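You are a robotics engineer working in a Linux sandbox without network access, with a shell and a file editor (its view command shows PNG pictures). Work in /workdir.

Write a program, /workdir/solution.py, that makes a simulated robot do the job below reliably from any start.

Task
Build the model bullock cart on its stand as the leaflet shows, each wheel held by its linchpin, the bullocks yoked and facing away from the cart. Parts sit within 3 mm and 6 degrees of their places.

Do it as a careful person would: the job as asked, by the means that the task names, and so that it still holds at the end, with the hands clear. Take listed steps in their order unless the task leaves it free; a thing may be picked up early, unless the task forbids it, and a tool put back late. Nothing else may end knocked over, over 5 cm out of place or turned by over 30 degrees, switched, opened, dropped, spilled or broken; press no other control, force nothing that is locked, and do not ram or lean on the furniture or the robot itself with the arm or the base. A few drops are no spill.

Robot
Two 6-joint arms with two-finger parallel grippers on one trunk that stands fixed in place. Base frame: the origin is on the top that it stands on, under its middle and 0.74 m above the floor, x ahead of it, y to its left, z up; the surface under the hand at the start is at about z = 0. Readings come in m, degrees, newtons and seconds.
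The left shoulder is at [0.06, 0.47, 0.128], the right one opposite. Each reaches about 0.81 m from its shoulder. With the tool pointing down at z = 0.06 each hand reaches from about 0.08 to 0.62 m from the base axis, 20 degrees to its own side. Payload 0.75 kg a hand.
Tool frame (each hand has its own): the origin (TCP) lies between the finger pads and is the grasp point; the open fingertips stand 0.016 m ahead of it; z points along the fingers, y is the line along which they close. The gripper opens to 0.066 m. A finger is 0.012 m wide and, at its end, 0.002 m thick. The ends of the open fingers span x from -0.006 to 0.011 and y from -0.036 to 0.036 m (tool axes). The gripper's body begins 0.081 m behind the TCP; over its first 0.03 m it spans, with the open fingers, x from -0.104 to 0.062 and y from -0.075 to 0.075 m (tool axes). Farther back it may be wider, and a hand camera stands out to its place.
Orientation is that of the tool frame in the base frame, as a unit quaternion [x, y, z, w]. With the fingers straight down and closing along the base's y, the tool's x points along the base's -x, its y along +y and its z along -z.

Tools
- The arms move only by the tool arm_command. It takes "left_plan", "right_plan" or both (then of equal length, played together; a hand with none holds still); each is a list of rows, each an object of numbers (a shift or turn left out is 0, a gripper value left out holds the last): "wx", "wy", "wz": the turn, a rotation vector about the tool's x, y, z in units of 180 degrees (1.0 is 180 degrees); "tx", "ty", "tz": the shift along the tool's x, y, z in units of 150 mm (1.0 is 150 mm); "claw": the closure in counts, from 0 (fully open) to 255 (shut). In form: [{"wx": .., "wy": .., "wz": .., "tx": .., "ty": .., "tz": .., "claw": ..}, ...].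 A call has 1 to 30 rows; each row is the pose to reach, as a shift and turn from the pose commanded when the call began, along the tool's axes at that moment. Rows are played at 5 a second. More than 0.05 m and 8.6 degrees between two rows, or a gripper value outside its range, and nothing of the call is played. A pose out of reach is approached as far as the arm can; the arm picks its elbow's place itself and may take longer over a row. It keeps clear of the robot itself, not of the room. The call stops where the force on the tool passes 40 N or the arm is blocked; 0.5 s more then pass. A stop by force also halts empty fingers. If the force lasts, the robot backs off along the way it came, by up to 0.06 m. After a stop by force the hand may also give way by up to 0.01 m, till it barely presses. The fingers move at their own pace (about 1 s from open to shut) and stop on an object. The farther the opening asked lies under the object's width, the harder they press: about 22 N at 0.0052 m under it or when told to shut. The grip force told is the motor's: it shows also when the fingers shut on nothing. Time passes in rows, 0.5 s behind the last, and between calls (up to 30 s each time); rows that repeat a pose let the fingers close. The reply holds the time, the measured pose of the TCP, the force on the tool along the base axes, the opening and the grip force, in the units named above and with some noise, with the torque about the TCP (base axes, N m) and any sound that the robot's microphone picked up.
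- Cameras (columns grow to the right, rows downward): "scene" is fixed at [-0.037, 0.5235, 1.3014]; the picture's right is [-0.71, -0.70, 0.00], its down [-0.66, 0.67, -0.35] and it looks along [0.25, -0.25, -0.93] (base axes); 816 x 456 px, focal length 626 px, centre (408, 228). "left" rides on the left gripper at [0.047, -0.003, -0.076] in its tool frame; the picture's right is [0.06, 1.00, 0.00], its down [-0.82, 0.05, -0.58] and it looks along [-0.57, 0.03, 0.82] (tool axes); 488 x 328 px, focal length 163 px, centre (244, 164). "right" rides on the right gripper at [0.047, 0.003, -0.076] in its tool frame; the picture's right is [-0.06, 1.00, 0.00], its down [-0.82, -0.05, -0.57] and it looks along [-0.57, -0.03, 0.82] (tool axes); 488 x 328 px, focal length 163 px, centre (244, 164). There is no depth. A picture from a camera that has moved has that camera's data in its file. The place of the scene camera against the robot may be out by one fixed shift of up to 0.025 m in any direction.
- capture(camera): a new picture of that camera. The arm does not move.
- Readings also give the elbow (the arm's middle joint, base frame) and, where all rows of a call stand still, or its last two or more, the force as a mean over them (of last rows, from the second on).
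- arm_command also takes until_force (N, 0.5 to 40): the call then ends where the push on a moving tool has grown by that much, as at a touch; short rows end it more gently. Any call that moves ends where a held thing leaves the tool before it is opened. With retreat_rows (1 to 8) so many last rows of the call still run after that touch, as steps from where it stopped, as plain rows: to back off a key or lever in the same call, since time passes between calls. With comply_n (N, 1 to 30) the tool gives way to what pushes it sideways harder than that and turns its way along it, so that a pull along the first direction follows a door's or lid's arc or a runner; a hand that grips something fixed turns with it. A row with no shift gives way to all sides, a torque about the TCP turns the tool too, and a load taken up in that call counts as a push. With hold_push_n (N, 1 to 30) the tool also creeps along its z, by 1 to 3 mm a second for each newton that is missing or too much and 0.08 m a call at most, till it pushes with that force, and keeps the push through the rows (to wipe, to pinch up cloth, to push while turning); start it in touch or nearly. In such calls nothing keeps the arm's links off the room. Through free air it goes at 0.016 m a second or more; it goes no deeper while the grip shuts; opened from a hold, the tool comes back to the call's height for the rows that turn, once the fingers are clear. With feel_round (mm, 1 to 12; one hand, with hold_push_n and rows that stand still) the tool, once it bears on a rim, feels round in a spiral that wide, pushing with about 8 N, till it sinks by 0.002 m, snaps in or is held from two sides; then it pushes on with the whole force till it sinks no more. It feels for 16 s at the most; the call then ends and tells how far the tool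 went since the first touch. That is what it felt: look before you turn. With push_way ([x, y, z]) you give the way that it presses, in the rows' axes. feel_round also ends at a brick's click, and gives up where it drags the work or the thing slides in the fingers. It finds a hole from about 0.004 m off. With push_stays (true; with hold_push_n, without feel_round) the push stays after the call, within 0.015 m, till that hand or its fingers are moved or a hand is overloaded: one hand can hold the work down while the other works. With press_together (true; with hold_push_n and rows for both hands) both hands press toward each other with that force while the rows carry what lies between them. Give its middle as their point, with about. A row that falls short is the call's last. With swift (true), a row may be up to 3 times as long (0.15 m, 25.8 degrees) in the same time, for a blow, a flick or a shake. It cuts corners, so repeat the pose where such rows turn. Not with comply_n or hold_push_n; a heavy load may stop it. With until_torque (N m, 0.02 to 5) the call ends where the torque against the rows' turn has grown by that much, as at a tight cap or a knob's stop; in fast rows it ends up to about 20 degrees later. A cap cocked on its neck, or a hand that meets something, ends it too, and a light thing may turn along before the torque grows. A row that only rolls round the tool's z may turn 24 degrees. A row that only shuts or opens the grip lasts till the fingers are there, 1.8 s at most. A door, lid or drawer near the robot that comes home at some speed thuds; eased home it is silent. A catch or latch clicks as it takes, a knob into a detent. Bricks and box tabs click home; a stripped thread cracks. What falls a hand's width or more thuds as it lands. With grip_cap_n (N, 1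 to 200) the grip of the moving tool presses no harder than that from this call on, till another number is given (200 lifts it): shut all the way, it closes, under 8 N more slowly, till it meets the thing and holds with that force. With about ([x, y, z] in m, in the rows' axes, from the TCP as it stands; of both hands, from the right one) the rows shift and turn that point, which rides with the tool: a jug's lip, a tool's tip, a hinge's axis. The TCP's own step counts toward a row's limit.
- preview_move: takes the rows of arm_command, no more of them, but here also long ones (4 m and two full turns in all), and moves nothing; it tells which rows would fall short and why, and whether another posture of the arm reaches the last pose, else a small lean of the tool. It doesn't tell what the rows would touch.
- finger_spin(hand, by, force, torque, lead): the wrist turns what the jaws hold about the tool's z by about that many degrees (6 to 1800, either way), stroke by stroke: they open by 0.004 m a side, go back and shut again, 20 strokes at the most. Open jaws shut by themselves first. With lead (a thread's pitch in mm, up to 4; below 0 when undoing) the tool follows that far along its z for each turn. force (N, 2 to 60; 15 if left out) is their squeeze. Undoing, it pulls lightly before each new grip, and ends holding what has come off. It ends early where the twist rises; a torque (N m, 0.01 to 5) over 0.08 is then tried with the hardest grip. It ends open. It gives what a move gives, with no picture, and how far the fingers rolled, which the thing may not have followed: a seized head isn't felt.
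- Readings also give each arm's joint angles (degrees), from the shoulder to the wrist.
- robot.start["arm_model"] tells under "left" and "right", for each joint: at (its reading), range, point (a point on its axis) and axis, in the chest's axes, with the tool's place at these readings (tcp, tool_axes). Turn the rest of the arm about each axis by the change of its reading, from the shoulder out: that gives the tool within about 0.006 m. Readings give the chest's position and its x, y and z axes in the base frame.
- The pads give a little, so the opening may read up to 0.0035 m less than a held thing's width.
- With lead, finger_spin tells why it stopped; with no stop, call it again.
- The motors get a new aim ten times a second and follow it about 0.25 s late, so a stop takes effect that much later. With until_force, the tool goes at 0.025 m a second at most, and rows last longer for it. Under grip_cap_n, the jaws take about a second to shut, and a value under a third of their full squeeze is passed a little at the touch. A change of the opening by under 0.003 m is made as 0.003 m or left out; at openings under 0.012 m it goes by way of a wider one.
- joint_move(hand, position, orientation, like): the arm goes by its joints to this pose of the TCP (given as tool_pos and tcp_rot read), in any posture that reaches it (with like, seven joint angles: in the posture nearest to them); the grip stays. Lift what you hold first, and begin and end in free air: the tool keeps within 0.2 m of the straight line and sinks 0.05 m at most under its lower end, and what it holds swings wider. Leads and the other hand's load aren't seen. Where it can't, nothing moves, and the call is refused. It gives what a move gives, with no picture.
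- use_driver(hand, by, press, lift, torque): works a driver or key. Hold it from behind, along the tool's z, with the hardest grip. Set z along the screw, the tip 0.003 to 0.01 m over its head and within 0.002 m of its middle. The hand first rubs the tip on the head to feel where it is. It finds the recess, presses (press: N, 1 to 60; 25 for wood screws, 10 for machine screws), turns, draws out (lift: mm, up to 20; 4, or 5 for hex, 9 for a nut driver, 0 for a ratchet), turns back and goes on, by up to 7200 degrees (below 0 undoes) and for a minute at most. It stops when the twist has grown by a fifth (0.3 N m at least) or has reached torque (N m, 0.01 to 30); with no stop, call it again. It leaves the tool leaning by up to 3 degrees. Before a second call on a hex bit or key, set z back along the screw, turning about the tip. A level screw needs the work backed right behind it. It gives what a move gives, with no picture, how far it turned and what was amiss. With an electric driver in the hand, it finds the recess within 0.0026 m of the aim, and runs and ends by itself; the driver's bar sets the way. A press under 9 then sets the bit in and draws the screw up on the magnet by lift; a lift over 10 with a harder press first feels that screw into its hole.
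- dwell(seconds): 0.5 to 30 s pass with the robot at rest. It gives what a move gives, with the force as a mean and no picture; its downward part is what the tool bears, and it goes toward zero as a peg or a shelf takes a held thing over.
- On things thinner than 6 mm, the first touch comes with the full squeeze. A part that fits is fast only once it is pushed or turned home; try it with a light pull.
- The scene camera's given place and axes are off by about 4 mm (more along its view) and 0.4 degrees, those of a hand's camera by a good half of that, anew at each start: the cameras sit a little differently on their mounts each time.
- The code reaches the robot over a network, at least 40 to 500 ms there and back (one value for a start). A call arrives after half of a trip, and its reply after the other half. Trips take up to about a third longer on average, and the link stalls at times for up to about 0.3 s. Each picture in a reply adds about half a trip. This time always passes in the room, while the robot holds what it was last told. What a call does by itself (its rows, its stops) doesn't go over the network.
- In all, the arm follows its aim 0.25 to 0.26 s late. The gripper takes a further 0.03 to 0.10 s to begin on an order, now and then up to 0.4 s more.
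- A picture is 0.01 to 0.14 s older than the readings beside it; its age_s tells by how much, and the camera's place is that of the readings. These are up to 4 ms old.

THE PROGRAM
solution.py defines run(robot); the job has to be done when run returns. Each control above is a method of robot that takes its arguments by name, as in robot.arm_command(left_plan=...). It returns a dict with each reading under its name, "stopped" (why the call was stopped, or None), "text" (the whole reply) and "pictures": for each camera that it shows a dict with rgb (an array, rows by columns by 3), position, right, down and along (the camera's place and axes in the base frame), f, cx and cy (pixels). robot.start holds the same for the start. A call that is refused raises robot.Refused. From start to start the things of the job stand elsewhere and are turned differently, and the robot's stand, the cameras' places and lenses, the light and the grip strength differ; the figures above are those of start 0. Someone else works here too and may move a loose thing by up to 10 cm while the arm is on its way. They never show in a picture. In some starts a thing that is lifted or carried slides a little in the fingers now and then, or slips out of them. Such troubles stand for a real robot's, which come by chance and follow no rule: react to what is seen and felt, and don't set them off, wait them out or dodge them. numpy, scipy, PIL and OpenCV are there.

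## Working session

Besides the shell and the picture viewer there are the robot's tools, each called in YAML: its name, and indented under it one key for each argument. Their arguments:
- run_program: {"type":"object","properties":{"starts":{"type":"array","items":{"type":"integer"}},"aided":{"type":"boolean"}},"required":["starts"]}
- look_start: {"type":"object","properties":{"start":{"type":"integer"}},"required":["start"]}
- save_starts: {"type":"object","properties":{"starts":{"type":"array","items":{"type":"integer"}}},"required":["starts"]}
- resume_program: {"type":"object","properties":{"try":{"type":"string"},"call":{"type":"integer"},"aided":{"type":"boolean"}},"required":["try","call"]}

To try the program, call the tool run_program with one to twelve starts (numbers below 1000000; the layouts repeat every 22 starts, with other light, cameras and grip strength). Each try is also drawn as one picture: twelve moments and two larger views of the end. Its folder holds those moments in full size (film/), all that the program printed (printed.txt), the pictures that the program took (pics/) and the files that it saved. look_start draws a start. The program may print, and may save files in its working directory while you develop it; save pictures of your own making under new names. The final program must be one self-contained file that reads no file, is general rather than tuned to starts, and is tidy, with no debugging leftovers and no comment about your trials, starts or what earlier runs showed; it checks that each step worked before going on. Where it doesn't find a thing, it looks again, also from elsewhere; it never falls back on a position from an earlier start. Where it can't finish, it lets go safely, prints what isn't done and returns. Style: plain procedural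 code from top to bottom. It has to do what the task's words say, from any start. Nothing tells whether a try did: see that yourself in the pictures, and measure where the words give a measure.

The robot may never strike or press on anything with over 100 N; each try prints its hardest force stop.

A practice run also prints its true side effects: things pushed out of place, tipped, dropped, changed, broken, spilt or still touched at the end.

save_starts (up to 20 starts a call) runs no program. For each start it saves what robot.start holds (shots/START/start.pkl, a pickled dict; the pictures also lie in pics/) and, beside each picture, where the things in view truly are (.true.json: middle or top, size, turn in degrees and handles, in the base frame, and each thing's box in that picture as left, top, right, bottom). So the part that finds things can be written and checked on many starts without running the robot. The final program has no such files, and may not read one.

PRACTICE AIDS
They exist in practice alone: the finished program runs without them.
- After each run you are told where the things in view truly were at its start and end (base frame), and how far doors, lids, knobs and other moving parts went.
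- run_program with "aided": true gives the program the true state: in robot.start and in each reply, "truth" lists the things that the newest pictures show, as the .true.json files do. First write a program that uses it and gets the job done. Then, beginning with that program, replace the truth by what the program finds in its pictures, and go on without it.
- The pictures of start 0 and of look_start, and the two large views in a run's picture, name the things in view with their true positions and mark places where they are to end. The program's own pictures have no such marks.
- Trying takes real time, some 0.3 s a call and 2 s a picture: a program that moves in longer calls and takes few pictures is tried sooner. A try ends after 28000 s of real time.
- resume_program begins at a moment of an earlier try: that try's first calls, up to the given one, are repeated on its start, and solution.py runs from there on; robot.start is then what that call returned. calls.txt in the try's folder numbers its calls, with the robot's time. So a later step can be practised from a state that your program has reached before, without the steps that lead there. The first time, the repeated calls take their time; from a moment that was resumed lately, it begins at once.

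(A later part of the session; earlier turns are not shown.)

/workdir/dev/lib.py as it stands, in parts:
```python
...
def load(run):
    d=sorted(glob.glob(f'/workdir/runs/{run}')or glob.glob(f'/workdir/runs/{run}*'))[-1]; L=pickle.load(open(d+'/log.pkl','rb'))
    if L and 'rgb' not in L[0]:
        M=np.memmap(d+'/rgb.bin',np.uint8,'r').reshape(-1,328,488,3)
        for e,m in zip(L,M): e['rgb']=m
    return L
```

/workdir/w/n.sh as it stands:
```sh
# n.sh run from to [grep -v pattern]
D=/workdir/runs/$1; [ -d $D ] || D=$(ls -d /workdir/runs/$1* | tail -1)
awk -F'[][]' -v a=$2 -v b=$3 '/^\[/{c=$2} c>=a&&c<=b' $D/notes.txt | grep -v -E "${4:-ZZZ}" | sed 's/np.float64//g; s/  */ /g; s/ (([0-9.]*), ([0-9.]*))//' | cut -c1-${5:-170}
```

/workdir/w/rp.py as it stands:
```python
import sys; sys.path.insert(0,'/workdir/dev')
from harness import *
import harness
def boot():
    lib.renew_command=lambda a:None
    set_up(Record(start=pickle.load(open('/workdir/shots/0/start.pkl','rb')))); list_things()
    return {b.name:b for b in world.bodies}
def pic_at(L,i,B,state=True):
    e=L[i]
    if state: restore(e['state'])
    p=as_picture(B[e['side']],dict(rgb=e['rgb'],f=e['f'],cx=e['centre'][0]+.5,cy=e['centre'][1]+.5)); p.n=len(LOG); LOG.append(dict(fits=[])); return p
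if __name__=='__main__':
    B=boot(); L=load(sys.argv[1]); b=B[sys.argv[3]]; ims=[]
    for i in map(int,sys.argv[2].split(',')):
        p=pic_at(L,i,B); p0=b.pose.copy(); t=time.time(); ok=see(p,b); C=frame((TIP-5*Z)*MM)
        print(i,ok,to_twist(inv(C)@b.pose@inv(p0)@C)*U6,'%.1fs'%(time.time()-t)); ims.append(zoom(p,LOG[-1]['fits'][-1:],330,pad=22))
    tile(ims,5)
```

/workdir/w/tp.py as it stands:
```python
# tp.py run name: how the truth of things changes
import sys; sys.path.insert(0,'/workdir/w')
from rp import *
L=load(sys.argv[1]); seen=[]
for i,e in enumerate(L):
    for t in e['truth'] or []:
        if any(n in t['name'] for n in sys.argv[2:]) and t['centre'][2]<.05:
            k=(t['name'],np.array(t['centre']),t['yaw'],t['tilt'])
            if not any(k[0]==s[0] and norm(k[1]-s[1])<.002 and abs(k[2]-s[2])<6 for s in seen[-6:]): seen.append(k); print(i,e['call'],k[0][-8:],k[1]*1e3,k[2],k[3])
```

```bash
cd /workdir && export OMP_NUM_THREADS=1; python3 w/tp.py 101_start72 yoke; sh w/n.sh 101_start72 1336 1500 "settle|views|fit |try " 190 | head -90; python3 - <<'E'
import sys; sys.path.insert(0,'/workdir/w')
from rp import *
L=load('101_start72')
for e in L[-60:]:
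    for t in e['truth'] or []:
        if 'yoke' in t['name']: print(e['call'],t)
E
```

```text
0 4 art yoke [ 245. -167.   27.] -88.0 0
110 276 art yoke [ 243. -167.   27.] -84.0 0
114 292 art yoke [ 243. -165.   27.] -84.0 0
117 303 art yoke [ 243. -163.   27.] -85.0 0
213 561 art yoke [ 250. -162.   29.] -72.0 90
216 572 art yoke [ 246. -164.   29.] -66.0 90
218 583 art yoke [ 243. -166.   29.] -63.0 90
459 1197 art yoke [ 253. -160.   29.] -63.0 90
478 1246 art yoke [ 258. -157.   29.] -66.0 90
479 1249 art yoke [ 263. -156.   27.] -68.0 88
480 1255 art yoke [ 267. -151.   28.] -72.0 90
481 1258 art yoke [ 279. -147.   19.] -74.0 180
486 1271 art yoke [ 278. -147.   47.] -74.0 180
[1336] pic509 l yoke n188 s0.97 m0.76 e4.6 x1 
[1336] passed [-0.54 -0.13 -0.15 -0.72 -0.04 0.74] 12.50
[1336] CHECKPOINT 1336 yoke real 3700
[1336] held 2.06 7.73
[1336] seat left 2.06 [ 0. 0.01 -1. ]
[1340] pic510 l stand n158 s0.74 m0.74 e3.8 x0 WIDE 
[1340] pic510 l yoke n190 s0.98 m0.85 e5.9 x0 
[1342] pic511 r yoke n138 s0.94 m0.65 e2.3 x2 
[1342] shown 1 0.22
[1346] pic512 l yoke n187 s0.98 m0.87 e6.1 x1 
[1347] CHECKPOINT 1347 standoff real 3717
[1348] pic513 r bed n183 s0.84 m0.77 e4.3 x3 WIDE 
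[1348] pic513 r yoke n124 s0.96 m0.87 e4.2 x5 WIDE 
[1349] pic514 l bed n347 s1.00 m0.80 e6.2 x3 WIDE 
[1349] pic514 l yoke n150 s0.81 m0.71 e3.9 x1 
[1349] SLID yoke [-2.35 0.02 -0.51 -0.17 -0.36 0.09] [0.02 0.02 1. ]
[1349] aim 4.95 doubt 0.33 1.31 [31.48 2.61 1.26]
[1351] pic515 r bed n192 s0.88 m0.77 e4.2 x2 WIDE 
[1351] pic515 r yoke n86 s0.95 m0.89 e3.9 x0 
[1352] pic516 l yoke n150 s0.82 m0.71 e3.8 x0 
[1352] aim 1.12 doubt 0.27 0.37 [20.05 0.7 1.59]
[1358] pic517 r bed n195 s0.88 m0.78 e4.3 x1 WIDE 
[1358] pic517 r yoke n85 s0.95 m0.87 e3.8 x0 
[1359] pic518 l yoke n147 s0.81 m0.70 e3.7 x0 
[1359] aim 0.18 doubt 0.25 0.35 [18.19 1.43 1.06]
[1361] pic519 r yoke n98 s0.86 m0.75 e3.0 x1 
[1362] pic520 l yoke n139 s0.77 m0.71 e3.7 x1 
[1362] entered [13.86 2.4 2.68] hand [ 0.05 -2.49 -13.85 -2.55 -0.75 -0.28]
[1362] miss yoke 13.86
[1364] pic521 r yoke n87 s0.94 m0.86 e3.7 x3 
[1365] pic522 l yoke n188 s0.97 m0.84 e5.6 x21 
[1365] aim 1.06 doubt 0.24 0.35 [19.59 1.77 0.49]
[1367] pic523 r yoke n88 s0.99 m0.87 e3.8 x4 
[1368] pic524 l yoke n187 s0.97 m0.86 e6.0 x2 
[1368] aim 0.63 doubt 0.21 0.27 [21.76 0.97 1.49]
[1371] pic525 r bed n195 s0.93 m0.82 e4.8 x1 WIDE 
[1371] pic525 r yoke n79 s0.91 m0.78 e3.0 x1 
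[1372] pic526 l yoke n185 s0.97 m0.86 e5.9 x1 
[1372] aim 0.64 doubt 0.20 0.34 [18.58 0.85 1.44]
[1374] pic527 r yoke n108 s0.87 m0.78 e3.3 x2 
[1375] pic528 l yoke n188 s0.99 m0.87 e6.1 x4 
[1375] entered [12.8 0.66 2.89] hand [ -1.05 -1.2 -12.88 -2.42 -1.58 0.02]
[1375] miss yoke 12.80
[1377] pic529 r yoke n107 s0.92 m0.81 e3.5 x2 
[1378] pic530 l yoke n187 s0.99 m0.88 e6.2 x1 
[1378] aim 0.96 doubt 0.21 0.34 [19.31 1.3 1.16]
[1380] pic531 r yoke n85 s0.98 m0.89 e3.9 x0 
[1381] pic532 l yoke n190 s0.99 m0.89 e6.3 x0 
[1381] aim 0.71 doubt 0.18 0.26 [21.74 1.33 1.24]
[1385] pic533 r yoke n91 s1.00 m0.90 e4.1 x0 
[1386] pic534 l yoke n190 s0.99 m0.89 e6.3 x0 
[1386] aim 0.20 doubt 0.17 0.21 [17.46 0.92 0.7 ]
[1388] pic535 r yoke n108 s0.93 m0.84 e3.8 x0 
[1389] pic536 l yoke n181 s0.99 m0.89 e6.2 x1 
[1389] entered [9.77 0.72 0.94] hand [ 0.49 -0.07 -9.83 -0.2 -0.91 -0.12]
[1391] pic537 r yoke n110 s0.93 m0.76 e2.9 x0 
[1392] pic538 l yoke n179 s0.99 m0.90 e6.3 x1 
[1392] entered [2.24 0.44 0.26] hand [ 1.03 -0.32 -2.26 0.07 -0.15 -0.2 ]
[1394] pic539 r yoke n108 s0.94 m0.86 e3.8 x0 
[1395] pic540 l yoke n179 s0.99 m0.90 e6.2 x1 
[1395] entered [0.44 0.09 0.23] hand [ 0.97 0.17 -0.44 -0.1 -0.03 -0.2 ]
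[1395] off centre -0.74
[1399] pic541 l yoke n144 s0.96 m0.85 e5.0 x0 
[1400] pic542 r yoke n120 s0.96 m0.82 e3.5 x1 
[1400] released True [-0.25 0.28 0.4 ] 0.33
[1400] CHECKPOINT 1400 yoke done real 3767
[1404] inspected True [-0.02 0.74 0.37] 0.67
[1406] inspected True [-0.09 0.81 0.33] 0.58
[1408] inspected True [-0.08 1.15 0.18] 0.76
[1410] inspected True [-0.07 0.99 0.14] 0.65
[1412] inspected True [-0.69 0.91 4.93] 0.63
[1414] inspected True [-0.75 0.86 5. ] 0.42
[1414] nudge 0 1.49 [ 0. -0.17 -0.98] False
[1417] lean [ 1.53 0.07 -0.29] 0.68 TRUE 5 [0.387, 0.087, 0.068]
[1422] caged [-1.48 -0.04 0.24] 12.50
[1424] lean [-1.09 0.16 -0.56] 0.56 TRUE 4 [0.388, 0.087, 0.068]
[1427] inspected True [-0.82 0.8 4.26] 0.51
[1427] nudge 0 0.40 [ 0. 0.34 -0.94] False
[1430] lean [-1.43 -0.13 -0.6 ] 0.57 TRUE 6 [0.388, 0.206, 0.068]
[1433] inspected True [0.36 0.55 0.3 ] 0.59
[1435] inspected True [0.03 0.65 0.57] 0.56
[1437] inspected True [0.16 0.41 0.29] 0.49
[1439] inspected True [-0.42 0.27 0.5 ] 0.72
[1441] inspected True [-0.06 0.41 0.2 ] 0.42
[1443] inspected True [-0.57 0.19 0.66] 0.54
[1445] inspected True [-0.38 1.04 2.32] 0.97
[1447] inspected True [-0.19 0.85 2.18] 0.75
[1449] pic563 l doll n60 s0.90 m0.83 e2.9 x4 WIDE 
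[1449] inspected True [-2.53 6.91 18.19] 2.63
[1451] inspected True [0.02 0.19 0.42] 0.63
1331 {'name': 'cart yoke', 'centre': [0.375, -0.024, 0.2], 'size': [0.1, 0.013, 0.01], 'yaw': -156.0, 'tilt': 138, 'foot_top_z': [0.17, 0.23]}
1335 {'name': 'cart yoke', 'centre': [0.374, -0.023, 0.201], 'size': [0.1, 0.013, 0.01], 'yaw': -156.0, 'tilt': 138, 'foot_top_z': [0.17, 0.231]}
1336 {'name': 'cart yoke', 'centre': [0.374, -0.023, 0.201], 'size': [0.1, 0.013, 0.01], 'yaw': -156.0, 'tilt': 138, 'foot_top_z': [0.17, 0.231]}
1340 {'name': 'cart yoke', 'centre': [0.294, 0.081, 0.175], 'size': [0.1, 0.013, 0.01], 'yaw': -120.0, 'tilt': 179, 'foot_top_z': [0.169, 0.181]}
1342 {'name': 'cart yoke', 'centre': [0.294, 0.082, 0.175], 'size': [0.1, 0.013, 0.01], 'yaw': -120.0, 'tilt': 179, 'foot_top_z': [0.17, 0.181]}
1346 {'name': 'cart yoke', 'centre': [0.226, 0.145, 0.116], 'size': [0.1, 0.013, 0.01], 'yaw': -90.0, 'tilt': 179, 'foot_top_z': [0.109, 0.122]}
1348 {'name': 'cart yoke', 'centre': [0.226, 0.145, 0.116], 'size': [0.1, 0.013, 0.01], 'yaw': -90.0, 'tilt': 179, 'foot_top_z': [0.11, 0.122]}
1349 {'name': 'cart yoke', 'centre': [0.226, 0.145, 0.116], 'size': [0.1, 0.013, 0.01], 'yaw': -90.0, 'tilt': 179, 'foot_top_z': [0.11, 0.122]}
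1351 {'name': 'cart yoke', 'centre': [0.225, 0.142, 0.105], 'size': [0.1, 0.013, 0.01], 'yaw': -89.0, 'tilt': 178, 'foot_top_z': [0.099, 0.111]}
1352 {'name': 'cart yoke', 'centre': [0.225, 0.142, 0.105], 'size': [0.1, 0.013, 0.01], 'yaw': -89.0, 'tilt': 178, 'foot_top_z': [0.099, 0.111]}
1358 {'name': 'cart yoke', 'centre': [0.226, 0.142, 0.103], 'size': [0.1, 0.013, 0.01], 'yaw': -89.0, 'tilt': 179, 'foot_top_z': [0.098, 0.109]}
1359 {'name': 'cart yoke', 'centre': [0.226, 0.142, 0.103], 'size': [0.1, 0.013, 0.01], 'yaw': -89.0, 'tilt': 179, 'foot_top_z': [0.098, 0.109]}
1361 {'name': 'cart yoke', 'centre': [0.227, 0.143, 0.094], 'size': [0.1, 0.013, 0.01], 'yaw': -89.0, 'tilt': 179, 'foot_top_z': [0.088, 0.1]}
1362 {'name': 'cart yoke', 'centre': [0.227, 0.143, 0.094], 'size': [0.1, 0.013, 0.01], 'yaw': -89.0, 'tilt': 179, 'foot_top_z': [0.088, 0.1]}
1364 {'name': 'cart yoke', 'centre': [0.227, 0.143, 0.105], 'size': [0.1, 0.013, 0.01], 'yaw': -90.0, 'tilt': 179, 'foot_top_z': [0.099, 0.111]}
1365 {'name': 'cart yoke', 'centre': [0.227, 0.143, 0.105], 'size': [0.1, 0.013, 0.01], 'yaw': -90.0, 'tilt': 179, 'foot_top_z': [0.099, 0.111]}
1367 {'name': 'cart yoke', 'centre': [0.225, 0.144, 0.107], 'size': [0.1, 0.013, 0.01], 'yaw': -89.0, 'tilt': 179, 'foot_top_z': [0.101, 0.112]}
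1368 {'name': 'cart yoke', 'centre': [0.225, 0.144, 0.107], 'size': [0.1, 0.013, 0.01], 'yaw': -89.0, 'tilt': 179, 'foot_top_z': [0.101, 0.112]}
1371 {'name': 'cart yoke', 'centre': [0.226, 0.144, 0.104], 'size': [0.1, 0.013, 0.01], 'yaw': -89.0, 'tilt': 179, 'foot_top_z': [0.098, 0.109]}
1372 {'name': 'cart yoke', 'centre': [0.226, 0.144, 0.104], 'size': [0.1, 0.013, 0.01], 'yaw': -89.0, 'tilt': 179, 'foot_top_z': [0.098, 0.109]}
1374 {'name': 'cart yoke', 'centre': [0.226, 0.145, 0.094], 'size': [0.1, 0.013, 0.01], 'yaw': -90.0, 'tilt': 177, 'foot_top_z': [0.087, 0.101]}
1375 {'name': 'cart yoke', 'centre': [0.226, 0.145, 0.094], 'size': [0.1, 0.013, 0.01], 'yaw': -90.0, 'tilt': 177, 'foot_top_z': [0.087, 0.101]}
1377 {'name': 'cart yoke', 'centre': [0.225, 0.146, 0.105], 'size': [0.1, 0.013, 0.01], 'yaw': -90.0, 'tilt': 177, 'foot_top_z': [0.097, 0.112]}
1378 {'name': 'cart yoke', 'centre': [0.225, 0.146, 0.105], 'size': [0.1, 0.013, 0.01], 'yaw': -90.0, 'tilt': 177, 'foot_top_z': [0.097, 0.112]}
1380 {'name': 'cart yoke', 'centre': [0.226, 0.146, 0.107], 'size': [0.1, 0.013, 0.01], 'yaw': -89.0, 'tilt': 179, 'foot_top_z': [0.102, 0.112]}
1381 {'name': 'cart yoke', 'centre': [0.226, 0.146, 0.107], 'size': [0.1, 0.013, 0.01], 'yaw': -89.0, 'tilt': 179, 'foot_top_z': [0.102, 0.112]}
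1385 {'name': 'cart yoke', 'centre': [0.226, 0.146, 0.103], 'size': [0.1, 0.013, 0.01], 'yaw': -89.0, 'tilt': 179, 'foot_top_z': [0.097, 0.108]}
1386 {'name': 'cart yoke', 'centre': [0.226, 0.146, 0.103], 'size': [0.1, 0.013, 0.01], 'yaw': -89.0, 'tilt': 179, 'foot_top_z': [0.097, 0.108]}
1388 {'name': 'cart yoke', 'centre': [0.226, 0.146, 0.095], 'size': [0.1, 0.013, 0.01], 'yaw': -90.0, 'tilt': 178, 'foot_top_z': [0.089, 0.101]}
1389 {'name': 'cart yoke', 'centre': [0.226, 0.146, 0.095], 'size': [0.1, 0.013, 0.01], 'yaw': -90.0, 'tilt': 178, 'foot_top_z': [0.088, 0.101]}
1391 {'name': 'cart yoke', 'centre': [0.226, 0.146, 0.088], 'size': [0.1, 0.013, 0.01], 'yaw': -90.0, 'tilt': 179, 'foot_top_z': [0.082, 0.093]}
1392 {'name': 'cart yoke', 'centre': [0.226, 0.146, 0.088], 'size': [0.1, 0.013, 0.01], 'yaw': -90.0, 'tilt': 179, 'foot_top_z': [0.082, 0.093]}
1394 {'name': 'cart yoke', 'centre': [0.225, 0.146, 0.086], 'size': [0.1, 0.013, 0.01], 'yaw': -90.0, 'tilt': 180, 'foot_top_z': [0.08, 0.091]}
1395 {'name': 'cart yoke', 'centre': [0.225, 0.146, 0.086], 'size': [0.1, 0.013, 0.01], 'yaw': -90.0, 'tilt': 180, 'foot_top_z': [0.08, 0.091]}
1399 {'name': 'cart yoke', 'centre': [0.225, 0.146, 0.085], 'size': [0.1, 0.013, 0.01], 'yaw': -90.0, 'tilt': 180, 'foot_top_z': [0.08, 0.09]}
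1400 {'name': 'cart yoke', 'centre': [0.225, 0.146, 0.085], 'size': [0.1, 0.013, 0.01], 'yaw': -90.0, 'tilt': 180, 'foot_top_z': [0.08, 0.09]}
1404 {'name': 'cart yoke', 'centre': [0.225, 0.146, 0.085], 'size': [0.1, 0.013, 0.01], 'yaw': -90.0, 'tilt': 180, 'foot_top_z': [0.08, 0.09]}
1406 {'name': 'cart yoke', 'centre': [0.225, 0.146, 0.085], 'size': [0.1, 0.013, 0.01], 'yaw': -90.0, 'tilt': 180, 'foot_top_z': [0.08, 0.09]}
1408 {'name': 'cart yoke', 'centre': [0.225, 0.146, 0.085], 'size': [0.1, 0.013, 0.01], 'yaw': -90.0, 'tilt': 180, 'foot_top_z': [0.08, 0.09]}
1410 {'name': 'cart yoke', 'centre': [0.225, 0.146, 0.085], 'size': [0.1, 0.013, 0.01], 'yaw': -90.0, 'tilt': 180, 'foot_top_z': [0.08, 0.09]}
1412 {'name': 'cart yoke', 'centre': [0.225, 0.146, 0.085], 'size': [0.1, 0.013, 0.01], 'yaw': -90.0, 'tilt': 180, 'foot_top_z': [0.08, 0.09]}
1414 {'name': 'cart yoke', 'centre': [0.225, 0.146, 0.085], 'size': [0.1, 0.013, 0.01], 'yaw': -90.0, 'tilt': 180, 'foot_top_z': [0.08, 0.09]}
1417 {'name': 'cart yoke', 'centre': [0.225, 0.146, 0.085], 'size': [0.1, 0.013, 0.01], 'yaw': -90.0, 'tilt': 180, 'foot_top_z': [0.08, 0.09]}
1419 {'name': 'cart yoke', 'centre': [0.225, 0.146, 0.085], 'size': [0.1, 0.013, 0.01], 'yaw': -90.0, 'tilt': 180, 'foot_top_z': [0.08, 0.09]}
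1421 {'name': 'cart yoke', 'centre': [0.225, 0.146, 0.085], 'size': [0.1, 0.013, 0.01], 'yaw': -90.0, 'tilt': 180, 'foot_top_z': [0.08, 0.09]}
1424 {'name': 'cart yoke', 'centre': [0.225, 0.146, 0.085], 'size': [0.1, 0.013, 0.01], 'yaw': -90.0, 'tilt': 180, 'foot_top_z': [0.08, 0.09]}
1427 {'name': 'cart yoke', 'centre': [0.225, 0.146, 0.085], 'size': [0.1, 0.013, 0.01], 'yaw': -90.0, 'tilt': 180, 'foot_top_z': [0.08, 0.09]}
1430 {'name': 'cart yoke', 'centre': [0.225, 0.146, 0.085], 'size': [0.1, 0.013, 0.01], 'yaw': -90.0, 'tilt': 180, 'foot_top_z': [0.08, 0.09]}
1433 {'name': 'cart yoke', 'centre': [0.225, 0.146, 0.085], 'size': [0.1, 0.013, 0.01], 'yaw': -90.0, 'tilt': 180, 'foot_top_z': [0.08, 0.09]}
1435 {'name': 'cart yoke', 'centre': [0.225, 0.146, 0.085], 'size': [0.1, 0.013, 0.01], 'yaw': -90.0, 'tilt': 180, 'foot_top_z': [0.08, 0.09]}
1437 {'name': 'cart yoke', 'centre': [0.225, 0.146, 0.085], 'size': [0.1, 0.013, 0.01], 'yaw': -90.0, 'tilt': 180, 'foot_top_z': [0.08, 0.09]}
1439 {'name': 'cart yoke', 'centre': [0.225, 0.146, 0.085], 'size': [0.1, 0.013, 0.01], 'yaw': -90.0, 'tilt': 180, 'foot_top_z': [0.08, 0.09]}
1441 {'name': 'cart yoke', 'centre': [0.225, 0.146, 0.085], 'size': [0.1, 0.013, 0.01], 'yaw': -90.0, 'tilt': 180, 'foot_top_z': [0.08, 0.09]}
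1443 {'name': 'cart yoke', 'centre': [0.225, 0.146, 0.085], 'size': [0.1, 0.013, 0.01], 'yaw': -90.0, 'tilt': 180, 'foot_top_z': [0.08, 0.09]}
1445 {'name': 'cart yoke', 'centre': [0.225, 0.146, 0.085], 'size': [0.1, 0.013, 0.01], 'yaw': -90.0, 'tilt': 180, 'foot_top_z': [0.08, 0.09]}
1447 {'name': 'cart yoke', 'centre': [0.225, 0.146, 0.085], 'size': [0.1, 0.013, 0.01], 'yaw': -90.0, 'tilt': 180, 'foot_top_z': [0.08, 0.09]}
1449 {'name': 'cart yoke', 'centre': [0.225, 0.146, 0.085], 'size': [0.1, 0.013, 0.01], 'yaw': -90.0, 'tilt': 180, 'foot_top_z': [0.08, 0.09]}
1451 {'name': 'cart yoke', 'centre': [0.225, 0.146, 0.085], 'size': [0.1, 0.013, 0.01], 'yaw': -90.0, 'tilt': 180, 'foot_top_z': [0.08, 0.09]}
1453 {'name': 'cart yoke', 'centre': [0.225, 0.146, 0.085], 'size': [0.1, 0.013, 0.01], 'yaw': -90.0, 'tilt': 180, 'foot_top_z': [0.08, 0.09]}
1455 {'name': 'cart yoke', 'centre': [0.225, 0.146, 0.085], 'size': [0.1, 0.013, 0.01], 'yaw': -90.0, 'tilt': 180, 'foot_top_z': [0.08, 0.09]}
```

```bash
cd /workdir && cat w/v.py | head -40; cat w/g1.py; sh w/n.sh 101_start53 150 330 "settle|views|fit |try " 150 | head -70; sed -n 1,260p src/p6x_search.py | grep -n "def \|leaflet"
```

```text
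# v.py run idx,idx,a-b [size] [cols] [name to zoom on|-] 
import sys; sys.path.insert(0,'/workdir/dev')
from lib import *
L=load(sys.argv[1])
I=[]
for s in sys.argv[2].split(','):
    I+=list(range(int(s.split('-')[0]),int(s.split('-')[1])+1)) if '-' in s else [int(s)]
size=float(sys.argv[3]) if len(sys.argv)>3 else 1; cols=int(sys.argv[4]) if len(sys.argv)>4 else 3; name=sys.argv[5] if len(sys.argv)>5 else '-'; bare=len(sys.argv)>6
ims=[]
for i in I:
    if i>=len(L): continue
    e=L[i]; p=Record(rgb=e['rgb']); F=e['fits']
    if name=='-': ims.append(draw(p,[] if bare else F,size,text=f"{i} {e['side'][0]} "+' '.join(f.name[:6]+('' if f.ok else '!') for f in F)))
    else:
        C=[f for f in F if name in f.name]
        if C: ims.append(zoom(p,[] if bare else F,int(size),f"{i} {e['side'][0]} "+C[-1].text,pad=22,centre=C[-1:]))
tile(ims,cols)
# offline: options for gutter pins
import sys; sys.path.insert(0,'/workdir/w')
from rp import *
B=boot()
def allowed_(arm,lines):
    path=[]
    for line in lines: path+=list(command_for(arm,[line[0]-arrival_ways(arm,line)*RUN_UP,line[-1]]))
    s=spare_at_base(arm,np.array(path),arm.gap)/MM; LOGS.append((round(arm.gap/MM),*s.round().astype(int).tolist()[:3])); return s.min()>0
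def sg(arm,g,*a): arm.gap=g
lib.allowed=allowed_; lib.set_gap=sg
if __name__=='__main__':
  q=np.random.default_rng(0).normal(size=(3,6)); print(abs(tools_at('left',q)-[tool_at('left',x) for x in q]).max(),tools_at('left',q[:0]).shape)
  for run,cp in (('097_start87',680),('097_start49',149),('097_start48',149)):
    import glob; cps=sorted(int(f.split('cp')[-1][:-4]) for f in glob.glob(f'runs/{run}/cp*.pkl')); cp=min(cps,key=lambda c:abs(c-cp))
    restore(pickle.load(open(f'runs/{run}/cp{cp}.pkl','rb')))
    for n in ('left linchpin','right linchpin'):
        b=B[n]; w=way_to(b); print(run,n,middle_of(b)/MM,place_of(b)[:3,2],'way',w/MM)
        if b.done or norm(middle_of(b)[:2]-(.06,.47))>.15: continue
        for w in (w,Z*.028):
            LOGS=[]; t=time.time(); a,g=plan_pick(b,w); print('%.0fs'%(time.time()-t),len(LOGS),LOGS[:6])
            if not a:
                LOGS=[]
                try: plan_shove(b,w)
                except Setback as e: print(e)
                print(len(LOGS),LOGS[:6])
[150] pic62 l left linchpin n17 s0.23 m0.09 e-3.1 x1 WIDE REJECT
[150] looking for left linchpin
[150] identify left linchpin False [] 
[152] identify left linchpin False [2.48] [357.06 638.86 13.53]
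[154] identify left linchpin True [2.48 1.89] [358.48 641.84 6.88]
[156] pic65 l left linchpin n57 s0.81 m0.78 e2.5 x5 
[156] plan left linchpin left w 11.50 [-0. -0.94 -0.34] 100 5.20 1 [-0.31 0.12 -0.94]
[159] pic66 l left linchpin n71 s0.76 m0.71 e2.3 x0 WIDE 
[161] pic67 l left linchpin n80 s0.76 m0.63 e1.7 x1 
[167] pic68 l left linchpin n107 s0.89 m0.79 e3.6 x6 WIDE 
[169] pic69 l left linchpin n90 s0.72 m0.63 e2.0 x1 
[169] at grip [ 0.42 0.14 -0.46 -0.53 -0.32 -0.36]
[170] gap 10.60 11.50
[172] pic70 l left linchpin n85 s0.89 m0.76 e2.8 x2 
[172] lifted [-0.31 -0.75 -0.17 -1.62 0.56 0.02] 10.60
[172] CHECKPOINT 172 left linchpin real 1627
[172] held 3.51 7.79
[172] seat left 3.51 [ 0.7 0.63 -0.35]
[175] pic71 l left linchpin n85 s0.86 m0.75 e2.7 x1 
[177] pic72 r left linchpin n59 s0.89 m0.60 e1.0 x3 
[177] shown 1 0.40
[179] pic73 r left linchpin n63 s0.91 m0.64 e1.3 x0 
[179] shown 2 0.31
[183] pic74 l left linchpin n90 s0.86 m0.59 e1.3 x0 
[183] CHECKPOINT 183 standoff real 1656
[184] pic75 l left linchpin n88 s0.82 m0.59 e1.2 x0 
[184] aim 4.05 doubt 0.38 0.47 [35.91 0.95 0.65]
[186] pic76 l left linchpin n97 s0.91 m0.53 e0.7 x0 
[186] aim 0.89 doubt 0.39 0.47 [19.36 0.8 0.96]
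[193] pic77 l left linchpin n86 s0.79 m0.47 e0.2 x0 
[193] aim 0.33 doubt 0.40 0.46 [16.42 0.68 0.77]
[195] pic78 l left linchpin n96 s0.97 m0.57 e1.0 x0 
[195] entered [10.36 0.27 0.2 ] hand [-9.71 0.09 -3.55 -0.02 -0.15 -0.15]
[197] pic79 l left linchpin n76 s1.00 m0.65 e1.3 x0 
[197] entered [1.62 0.93 0.31] hand [-1.39 -0.6 -0.92 -0.01 -0.05 -0.33]
[199] pic80 l left linchpin n75 s0.98 m0.64 e1.2 x0 
[199] entered [1.27 0.58 0.14] hand [-1.15 -0.37 -0.53 0.17 -0.08 -0.06]
[199] off centre 0.00
[203] pic81 l left linchpin n88 s0.81 m0.49 e0.3 x2 
[203] released True [-0.86 1.43 7.41] 0.38
[203] nudge 0 0.47 [ 0. -0.34 -0.94] False
[206] lean [-2.91 0.04 -0.41] 0.57 TRUE 8 [0.375, 0.126, 0.068]
[211] caged [ 1.14 -0.32 -0.5 ] 12.50
[213] lean [ 2.48 0.04 -0.42] 0.49 TRUE 8 [0.372, 0.126, 0.068]
[218] caged [-0.95 0.22 0.92] 12.50
[220] lean [-0.8 0.06 -0.35] 0.49 TRUE 3 [0.374, 0.126, 0.068]
[221] CHECKPOINT 221 left linchpin done real 1707
[223] pic89 l right linchpin n68 s0.85 m0.68 e1.7 x1 
[230] shove -22.32 [ -4.14 -15.45 0. ] [ 0.51 12.73 -0.6 ] [-0.45 -0.34 -0.83] 88
[233] pic91 l right linchpin n61 s0.84 m0.82 e2.7 x1 
[235] pic92 l right linchpin n64 s0.82 m0.78 e2.6 x0 
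[237] pic93 l right linchpin n61 s0.80 m0.67 e1.6 x0 
[237] at grip [ 0.25 -0.32 0.14 -0. -0.1 0.18]
[240] shoved [189.8 455.4 6. ] tip gap 0 F [ 0 0 -7] pin [173 458 6] t90 B [345 450 7] -90
[240] there was no room to take the right linchpin
[240] CHECKPOINT 240 right linchpin real 1761
[242] pic95 l right linchpin n71 s0.72 m0.64 e1.7 x19 
[273] plan right linchpin left w 37.00 [ 0.66 -0.75 0.05] 25 16.24 2 [-0.63 -0.18 -0.76]
[277] pic96 l right linchpin n77 s0.84 m0.75 e2.6 x1 
[279] pic97 l right linchpin n83 s0.83 m0.74 e2.7 x1 
[280] !! arm_command None t: 610.4 left hand out of reach, approached as far as the arm can: row 7 (row 7: the arm would meet the robot's body; short 
[282] the left arm was stopped near its goal
[282] CHECKPOINT 282 right linchpin real 1821
[284] pic98 l right linchpin n55 s0.75 m0.68 e1.6 x0 
[305] plan right linchpin left w 11.50 [ 0.4 -0.87 0.28] 18 22.57 2 [-0.46 0.1 -0.88]
[309] pic99 l right linchpin n68 s0.73 m0.68 e1.9 x0 
[311] pic100 l right linchpin n75 s0.71 m0.61 e1.5 x0 
[312] !! arm_command None t: 653.0 left hand out of reach, approached as far as the arm can: row 8 (row 8: the arm would meet the robot's body; short 
[314] the left arm was stopped near its goal
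[316] inspected True [-0.02 0.71 0.39] 0.60
11:def resting_poses(form, twins, rests):
22:def rays_through(picture, uv):
26:def places_by_colour(picture, body, height, size):
49:def tossed_poses(part):
59:def sightings(picture, body, rests):
87:def recall(postures):
94:def put_at_rest(body, pose, lean, mm, degrees):
100:def guesses(picture, body, lean):
112:def try_out(body, guess, pictures, lean):
134:def beliefs():
138:def believe(doubt, bodies):
144:def is_double(body):
153:def identify(body, pictures, lean, enough=1.0):
172:def pictures_of(point, arms, distance):
184:def keep_above_the_unknown():
190:def find(body, pictures):
213:def forget():
224:def tour():
241:def survey():
251:    # The leaflet leans away behind all three, and other things lie to either side of them.
254:    put(world.leaflet, frame((corners[:, 0].max() + 0.01, middle_of(world.stand)[1], 0)), spread(1, 1))
```

```bash
cd /workdir && export OMP_NUM_THREADS=1; python3 w/v.py 101_start53 89,90,91,94,95,96 1.3 3 - bare; sed -n 172,260p src/p6x_search.py
```

```text
def pictures_of(point, arms, distance):
    """A picture of a point from above, with the first of some arms that gets there."""
    for arm in arms:
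        with suppress(Setback):
            tools = views_of(arm, point, (distance, distance + 0.04), 0, 40)[0][:25]
            if len(tools):
                park(arm.other)
            if travel_to_any(arm, world.chance.permutation(tools)[:3]):
                return [take_picture(arm)]
    return []


def keep_above_the_unknown():
    heights = [apply(rest, body.form.corners)[:, 2].max() for body in world.landmarks + world.parts
               for rest in body.rests if not body.known]
    world.floor = max(heights, default=0) + SUPPORT


def find(body, pictures):
    """Looks from ever more places, adding to the pictures, until a thing is found."""
    body.known, looked, last = False, [-9 * Z], np.clip(middle_of(body), (*WORK_AREA[0], 0), (*WORK_AREA[1], 0.05))
    keep_above_the_unknown()
    for attempt in range(60):
        lean = (2, 6, 12)[attempt % 3] if attempt > 3 and body in world.parts else 2
        hunches = identify(body, pictures, lean, np.clip(1.3 - attempt / 25, 0.3, 1))
        if body.known:
            break
        hunches = [hunch for hunch in hunches if (norm(looked - hunch, axis=1) < 0.02).sum() < 3]
        if hunches and attempt % 4 < 3:
            point, distance = hunches[0], world.floor + 0.1
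        else:
            spots = np.vstack([last, SPOTS])
            visits = (norm(spots[:, None] - looked, axis=2) < 1e-6).sum(1)
            point, distance = spots[np.argmin(0.3 * visits + norm(spots - last, axis=1))], 0.2
        looked.append(point)
        pictures += pictures_of(point, free_arms(point), distance)
    world.floor, body.misses = 0, 0
    if not body.known:
        raise Defeat("the %s is nowhere to be seen" % body.name)


def forget():
    """Drops what earlier pictures told, except how the finished parts sit."""
    world.doubt *= np.kron(np.eye(len(world.doubt) // 6), np.ones((6, 6)))
    for arm in world.arms:
        arm.offsets, arm.camera.pose = np.zeros(6), MOUNTS[arm.side]
        world.doubt[arm.offset_slot, arm.offset_slot] = READING_DOUBT
        world.doubt[arm.camera.slot, arm.camera.slot] = MOUNT_DOUBT
    for body in world.things:
        body.known = body in world.parts and body.done


def tour():
    """Pictures of the whole table from both hands, whose cameras first measure their own fingers."""
    keep_above_the_unknown()
    pictures = []
    for arm in world.arms:
        for gap in (20 * MM, FULL_GAP):
            set_gap(arm, gap)
            picture = take_picture(arm)
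            see(picture, arm, 0)
        pictures.append(picture)
    left, right = world.arms
    for arm, spots in ((right, SPOTS[SPOTS[:, 1] < 0.25][::-1]), (left, SPOTS[SPOTS[:, 1] > 0.05])):
        for spot in spots:
            pictures += pictures_of(spot, [arm], 0.23)
    return pictures


def survey():
    """Finds the stand, the boards and the loose parts. If the pictures disagree, a thing has moved: it starts anew."""
    for _ in range(3):
        forget()
        pictures = tour()
        for mark in world.landmarks:
            find(mark, pictures)
        if not any(mark.disputed for mark in world.landmarks):
            break
        say("survey disputed")
    # The leaflet leans away behind all three, and other things lie to either side of them.
    corners = np.vstack([apply(place_of(mark), mark.form.corners) for mark in world.landmarks])
    world.span = corners[:, 1].min() - 0.02, corners[:, 1].max() + 0.06
    put(world.leaflet, frame((corners[:, 0].max() + 0.01, middle_of(world.stand)[1], 0)), spread(1, 1))
    for part in sorted(world.parts, key=lambda part: -part.form.radius):
        if not part.done:
            find(part, pictures)
    # Where the parts lie now, the boards have slots and rests.
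    taken = [apply(place_of(part), part.cover[:, :3])[:, :2] for part in world.parts]
    world.uneven = cKDTree(np.vstack(taken + [world.uneven.data]))
```

View /workdir/w/a.png

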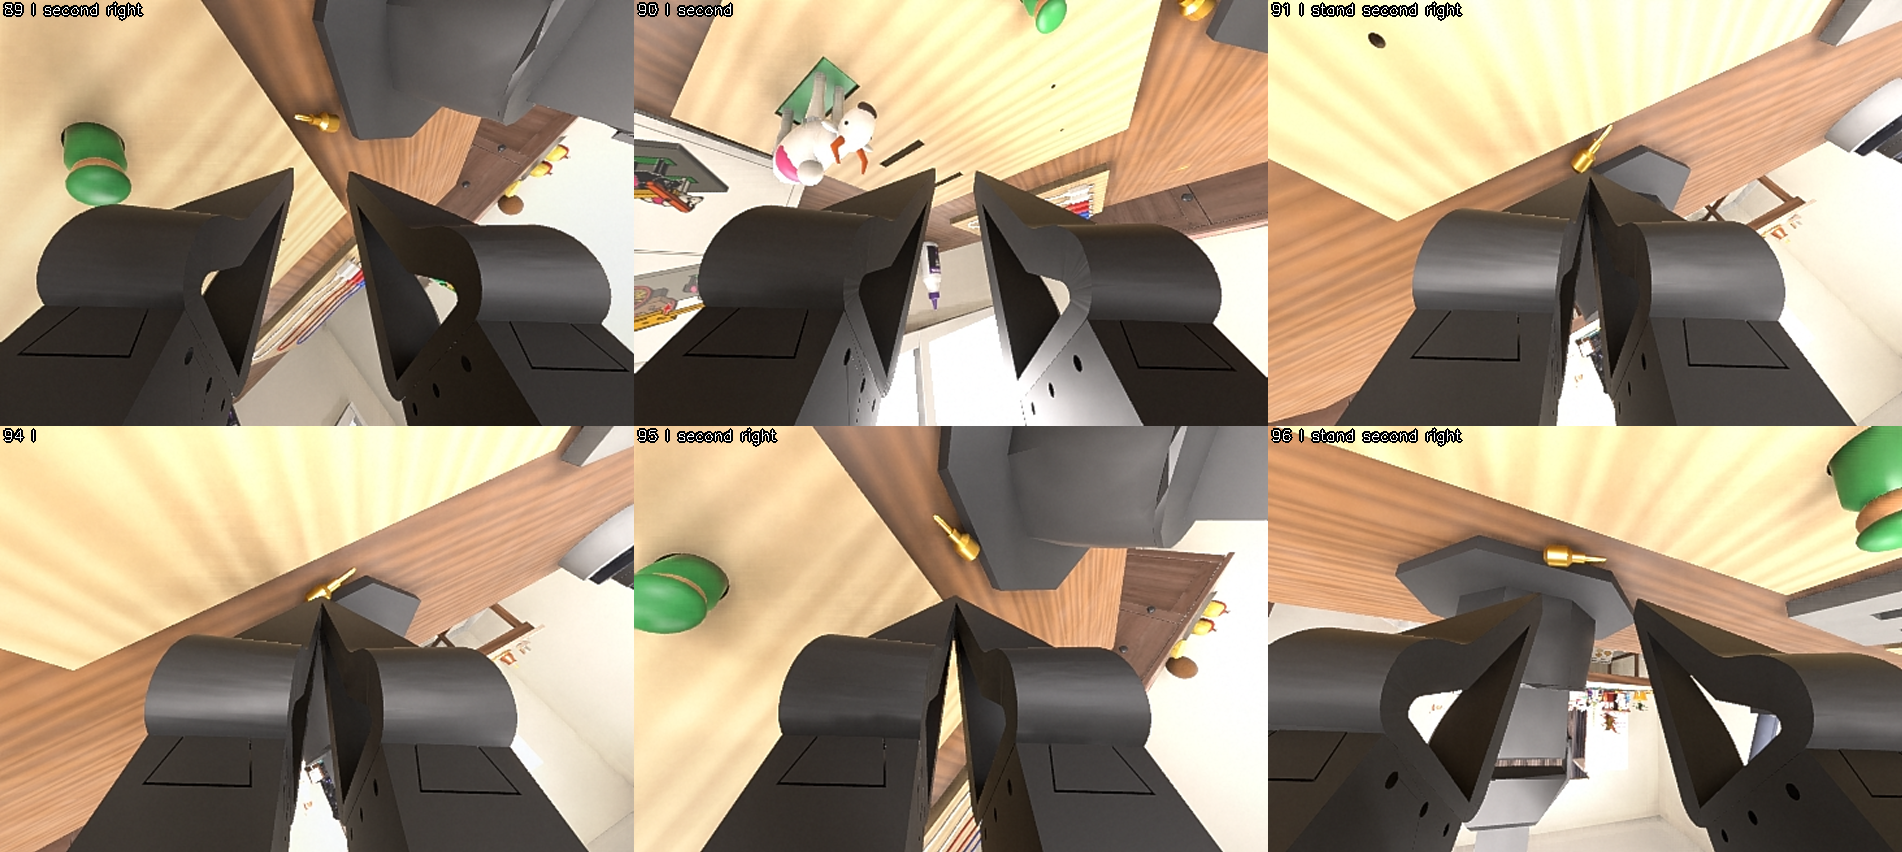

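```bash
cd /workdir && export OMP_NUM_THREADS=1; python3 - <<'E'
import json,glob
for s in range(22):
    fs=glob.glob(f'shots/{s}/pics/*scene*.true.json')
    if not fs: continue
    T=json.load(open(fs[0])); T=T if isinstance(T,list) else T.get('things',T)
    if s==9: 
        for t in T: print({k:t[k] for k in t if k in('name','centre','size','yaw','tilt','top','middle')})
    o=[]
    for t in T:
        if any(n in t['name'] for n in('leaflet','board','stand')): o.append((t['name'][-7:],[round(v*1e3) for v in t.get('centre',t.get('middle'))[:2]],t.get('yaw')))
    print(s,o)
E
```

```text
0 [('t stand', [328, 199], -86.0), ('y board', [347, -40], -91.0), ('leaflet', [607, 179], -91.0), ('l board', [345, 450], -90.0)]
1 [('t stand', [306, 190], -95.0), ('y board', [329, -57], -94.0), ('leaflet', [603, 222], -92.0), ('l board', [345, 450], -90.0)]
2 [('t stand', [316, 207], -85.0), ('y board', [340, -72], -89.0), ('leaflet', [605, 200], -90.0)]
3 [('t stand', [325, 208], -83.0), ('y board', [304, -68], -89.0), ('leaflet', [600, 144], -91.0), ('l board', [345, 450], -90.0)]
4 [('t stand', [344, 190], -95.0), ('y board', [338, -63], -88.0), ('leaflet', [607, 204], -91.0)]
5 [('t stand', [335, 168], -88.0), ('y board', [287, -108], -79.0), ('leaflet', [601, 113], -90.0), ('l board', [345, 400], -90.0)]
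6 [('t stand', [322, 146], -90.0), ('y board', [324, -115], -88.0), ('leaflet', [605, 150], -90.0)]
7 [('t stand', [315, 193], -89.0), ('y board', [336, -62], -86.0), ('leaflet', [601, 168], -89.0), ('l board', [345, 450], -90.0)]
8 [('t stand', [313, 203], -95.0), ('y board', [326, -52], -84.0), ('leaflet', [603, 141], -90.0), ('l board', [339, 447], -89.0)]
{'name': 'cart stand', 'centre': [0.313, 0.19, 0.04], 'size': [0.16, 0.27, 0.079], 'yaw': -94.0, 'tilt': 0}
{'name': 'cart wheel', 'centre': [0.405, 0.525, 0.044], 'size': [0.079, 0.079, 0.02], 'yaw': 0.0, 'tilt': 90}
{'name': 'cart side rail', 'centre': [0.374, -0.11, 0.026], 'size': [0.005, 0.092, 0.043], 'yaw': -93.0, 'tilt': 0}
{'name': 'cart wheel', 'centre': [0.405, 0.45, 0.044], 'size': [0.079, 0.079, 0.02], 'yaw': 0.0, 'tilt': 90}
{'name': 'brass linchpin', 'centre': [0.185, 0.47, 0.006], 'size': [0.012, 0.012, 0.037], 'yaw': -142.0, 'tilt': 90}
{'name': 'cart side rail', 'centre': [0.371, -0.165, 0.026], 'size': [0.005, 0.092, 0.043], 'yaw': -93.0, 'tilt': 0}
{'name': 'white toy bullock', 'centre': [0.394, 0.37, 0.047], 'size': [0.024, 0.09, 0.085], 'yaw': -90.0, 'tilt': 0}
{'name': 'black toy bullock', 'centre': [0.376, -0.05, 0.047], 'size': [0.024, 0.09, 0.085], 'yaw': -93.0, 'tilt': 0}
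{'name': 'cart bed', 'centre': [0.315, 0.018, 0.035], 'size': [0.056, 0.231, 0.026], 'yaw': -93.0, 'tilt': 0}
{'name': 'cart yoke', 'centre': [0.224, -0.107, 0.027], 'size': [0.1, 0.013, 0.01], 'yaw': -93.0, 'tilt': 0}
{'name': 'green peg doll', 'centre': [0.265, 0.4, 0.025], 'size': [0.014, 0.014, 0.041], 'yaw': -90.0, 'tilt': 0}
{'name': 'cart body board', 'centre': [0.306, -0.061, 0.011], 'size': [0.26, 0.28, 0.022], 'yaw': -93.0, 'tilt': 0}
{'name': 'green cloth', 'centre': [0.388, -0.278, 0.024]}
{'name': 'cart leaflet', 'centre': [0.606, 0.206, 0.133], 'size': [0.42, 0.193, 0.265], 'yaw': -89.0, 'tilt': 0}
{'name': 'yellow plug', 'centre': [0.259, -0.392, 0.02], 'size': [0.012, 0.012, 0.048], 'yaw': -90.0, 'tilt': 90}
{'name': 'yellow lead', 'centre': [0.381, -0.413, 0.016]}
9 [('t stand', [313, 190], -94.0), ('y board', [306, -61], -93.0), ('leaflet', [606, 206], -89.0)]
10 [('t stand', [305, 194], 84.0), ('y board', [352, -67], -90.0), ('leaflet', [613, 182], -90.0), ('l board', [345, 450], -90.0)]
11 [('t stand', [327, 206], -84.0), ('y board', [342, -74], -87.0), ('leaflet', [605, 200], -90.0)]
12 [('t stand', [324, 93], -84.0), ('y board', [297, -162], -89.0), ('leaflet', [610, 75], -91.0)]
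13 [('t stand', [306, 157], -94.0), ('y board', [346, -102], -90.0), ('leaflet', [605, 150], -90.0), ('l board', [345, 400], -90.0)]
14 [('t stand', [327, 197], -91.0), ('y board', [332, -43], -88.0), ('leaflet', [610, 190], -90.0), ('l board', [334, 445], -89.0)]
15 [('t stand', [355, 108], -92.0), ('y board', [307, -165], -90.0), ('leaflet', [605, 100], -90.0)]
16 [('t stand', [316, 101], -94.0), ('y board', [343, -160], -94.0), ('leaflet', [605, 100], -90.0), ('l board', [345, 350], -90.0)]
17 [('t stand', [333, 206], -90.0), ('y board', [332, -35], -93.0), ('leaflet', [603, 252], -89.0), ('l board', [309, 444], -94.0)]
18 [('t stand', [342, 200], -80.0), ('y board', [326, -70], -93.0), ('leaflet', [603, 213], -91.0), ('l board', [345, 450], -90.0)]
19 [('t stand', [335, 202], -85.0), ('y board', [319, -65], -82.0), ('leaflet', [600, 165], -90.0)]
20 [('t stand', [319, 184], -90.0), ('y board', [310, -76], -90.0), ('leaflet', [597, 261], -90.0)]
21 [('t stand', [306, 183], -90.0), ('y board', [309, -74], -92.0), ('leaflet', [605, 209], -90.0)]
```

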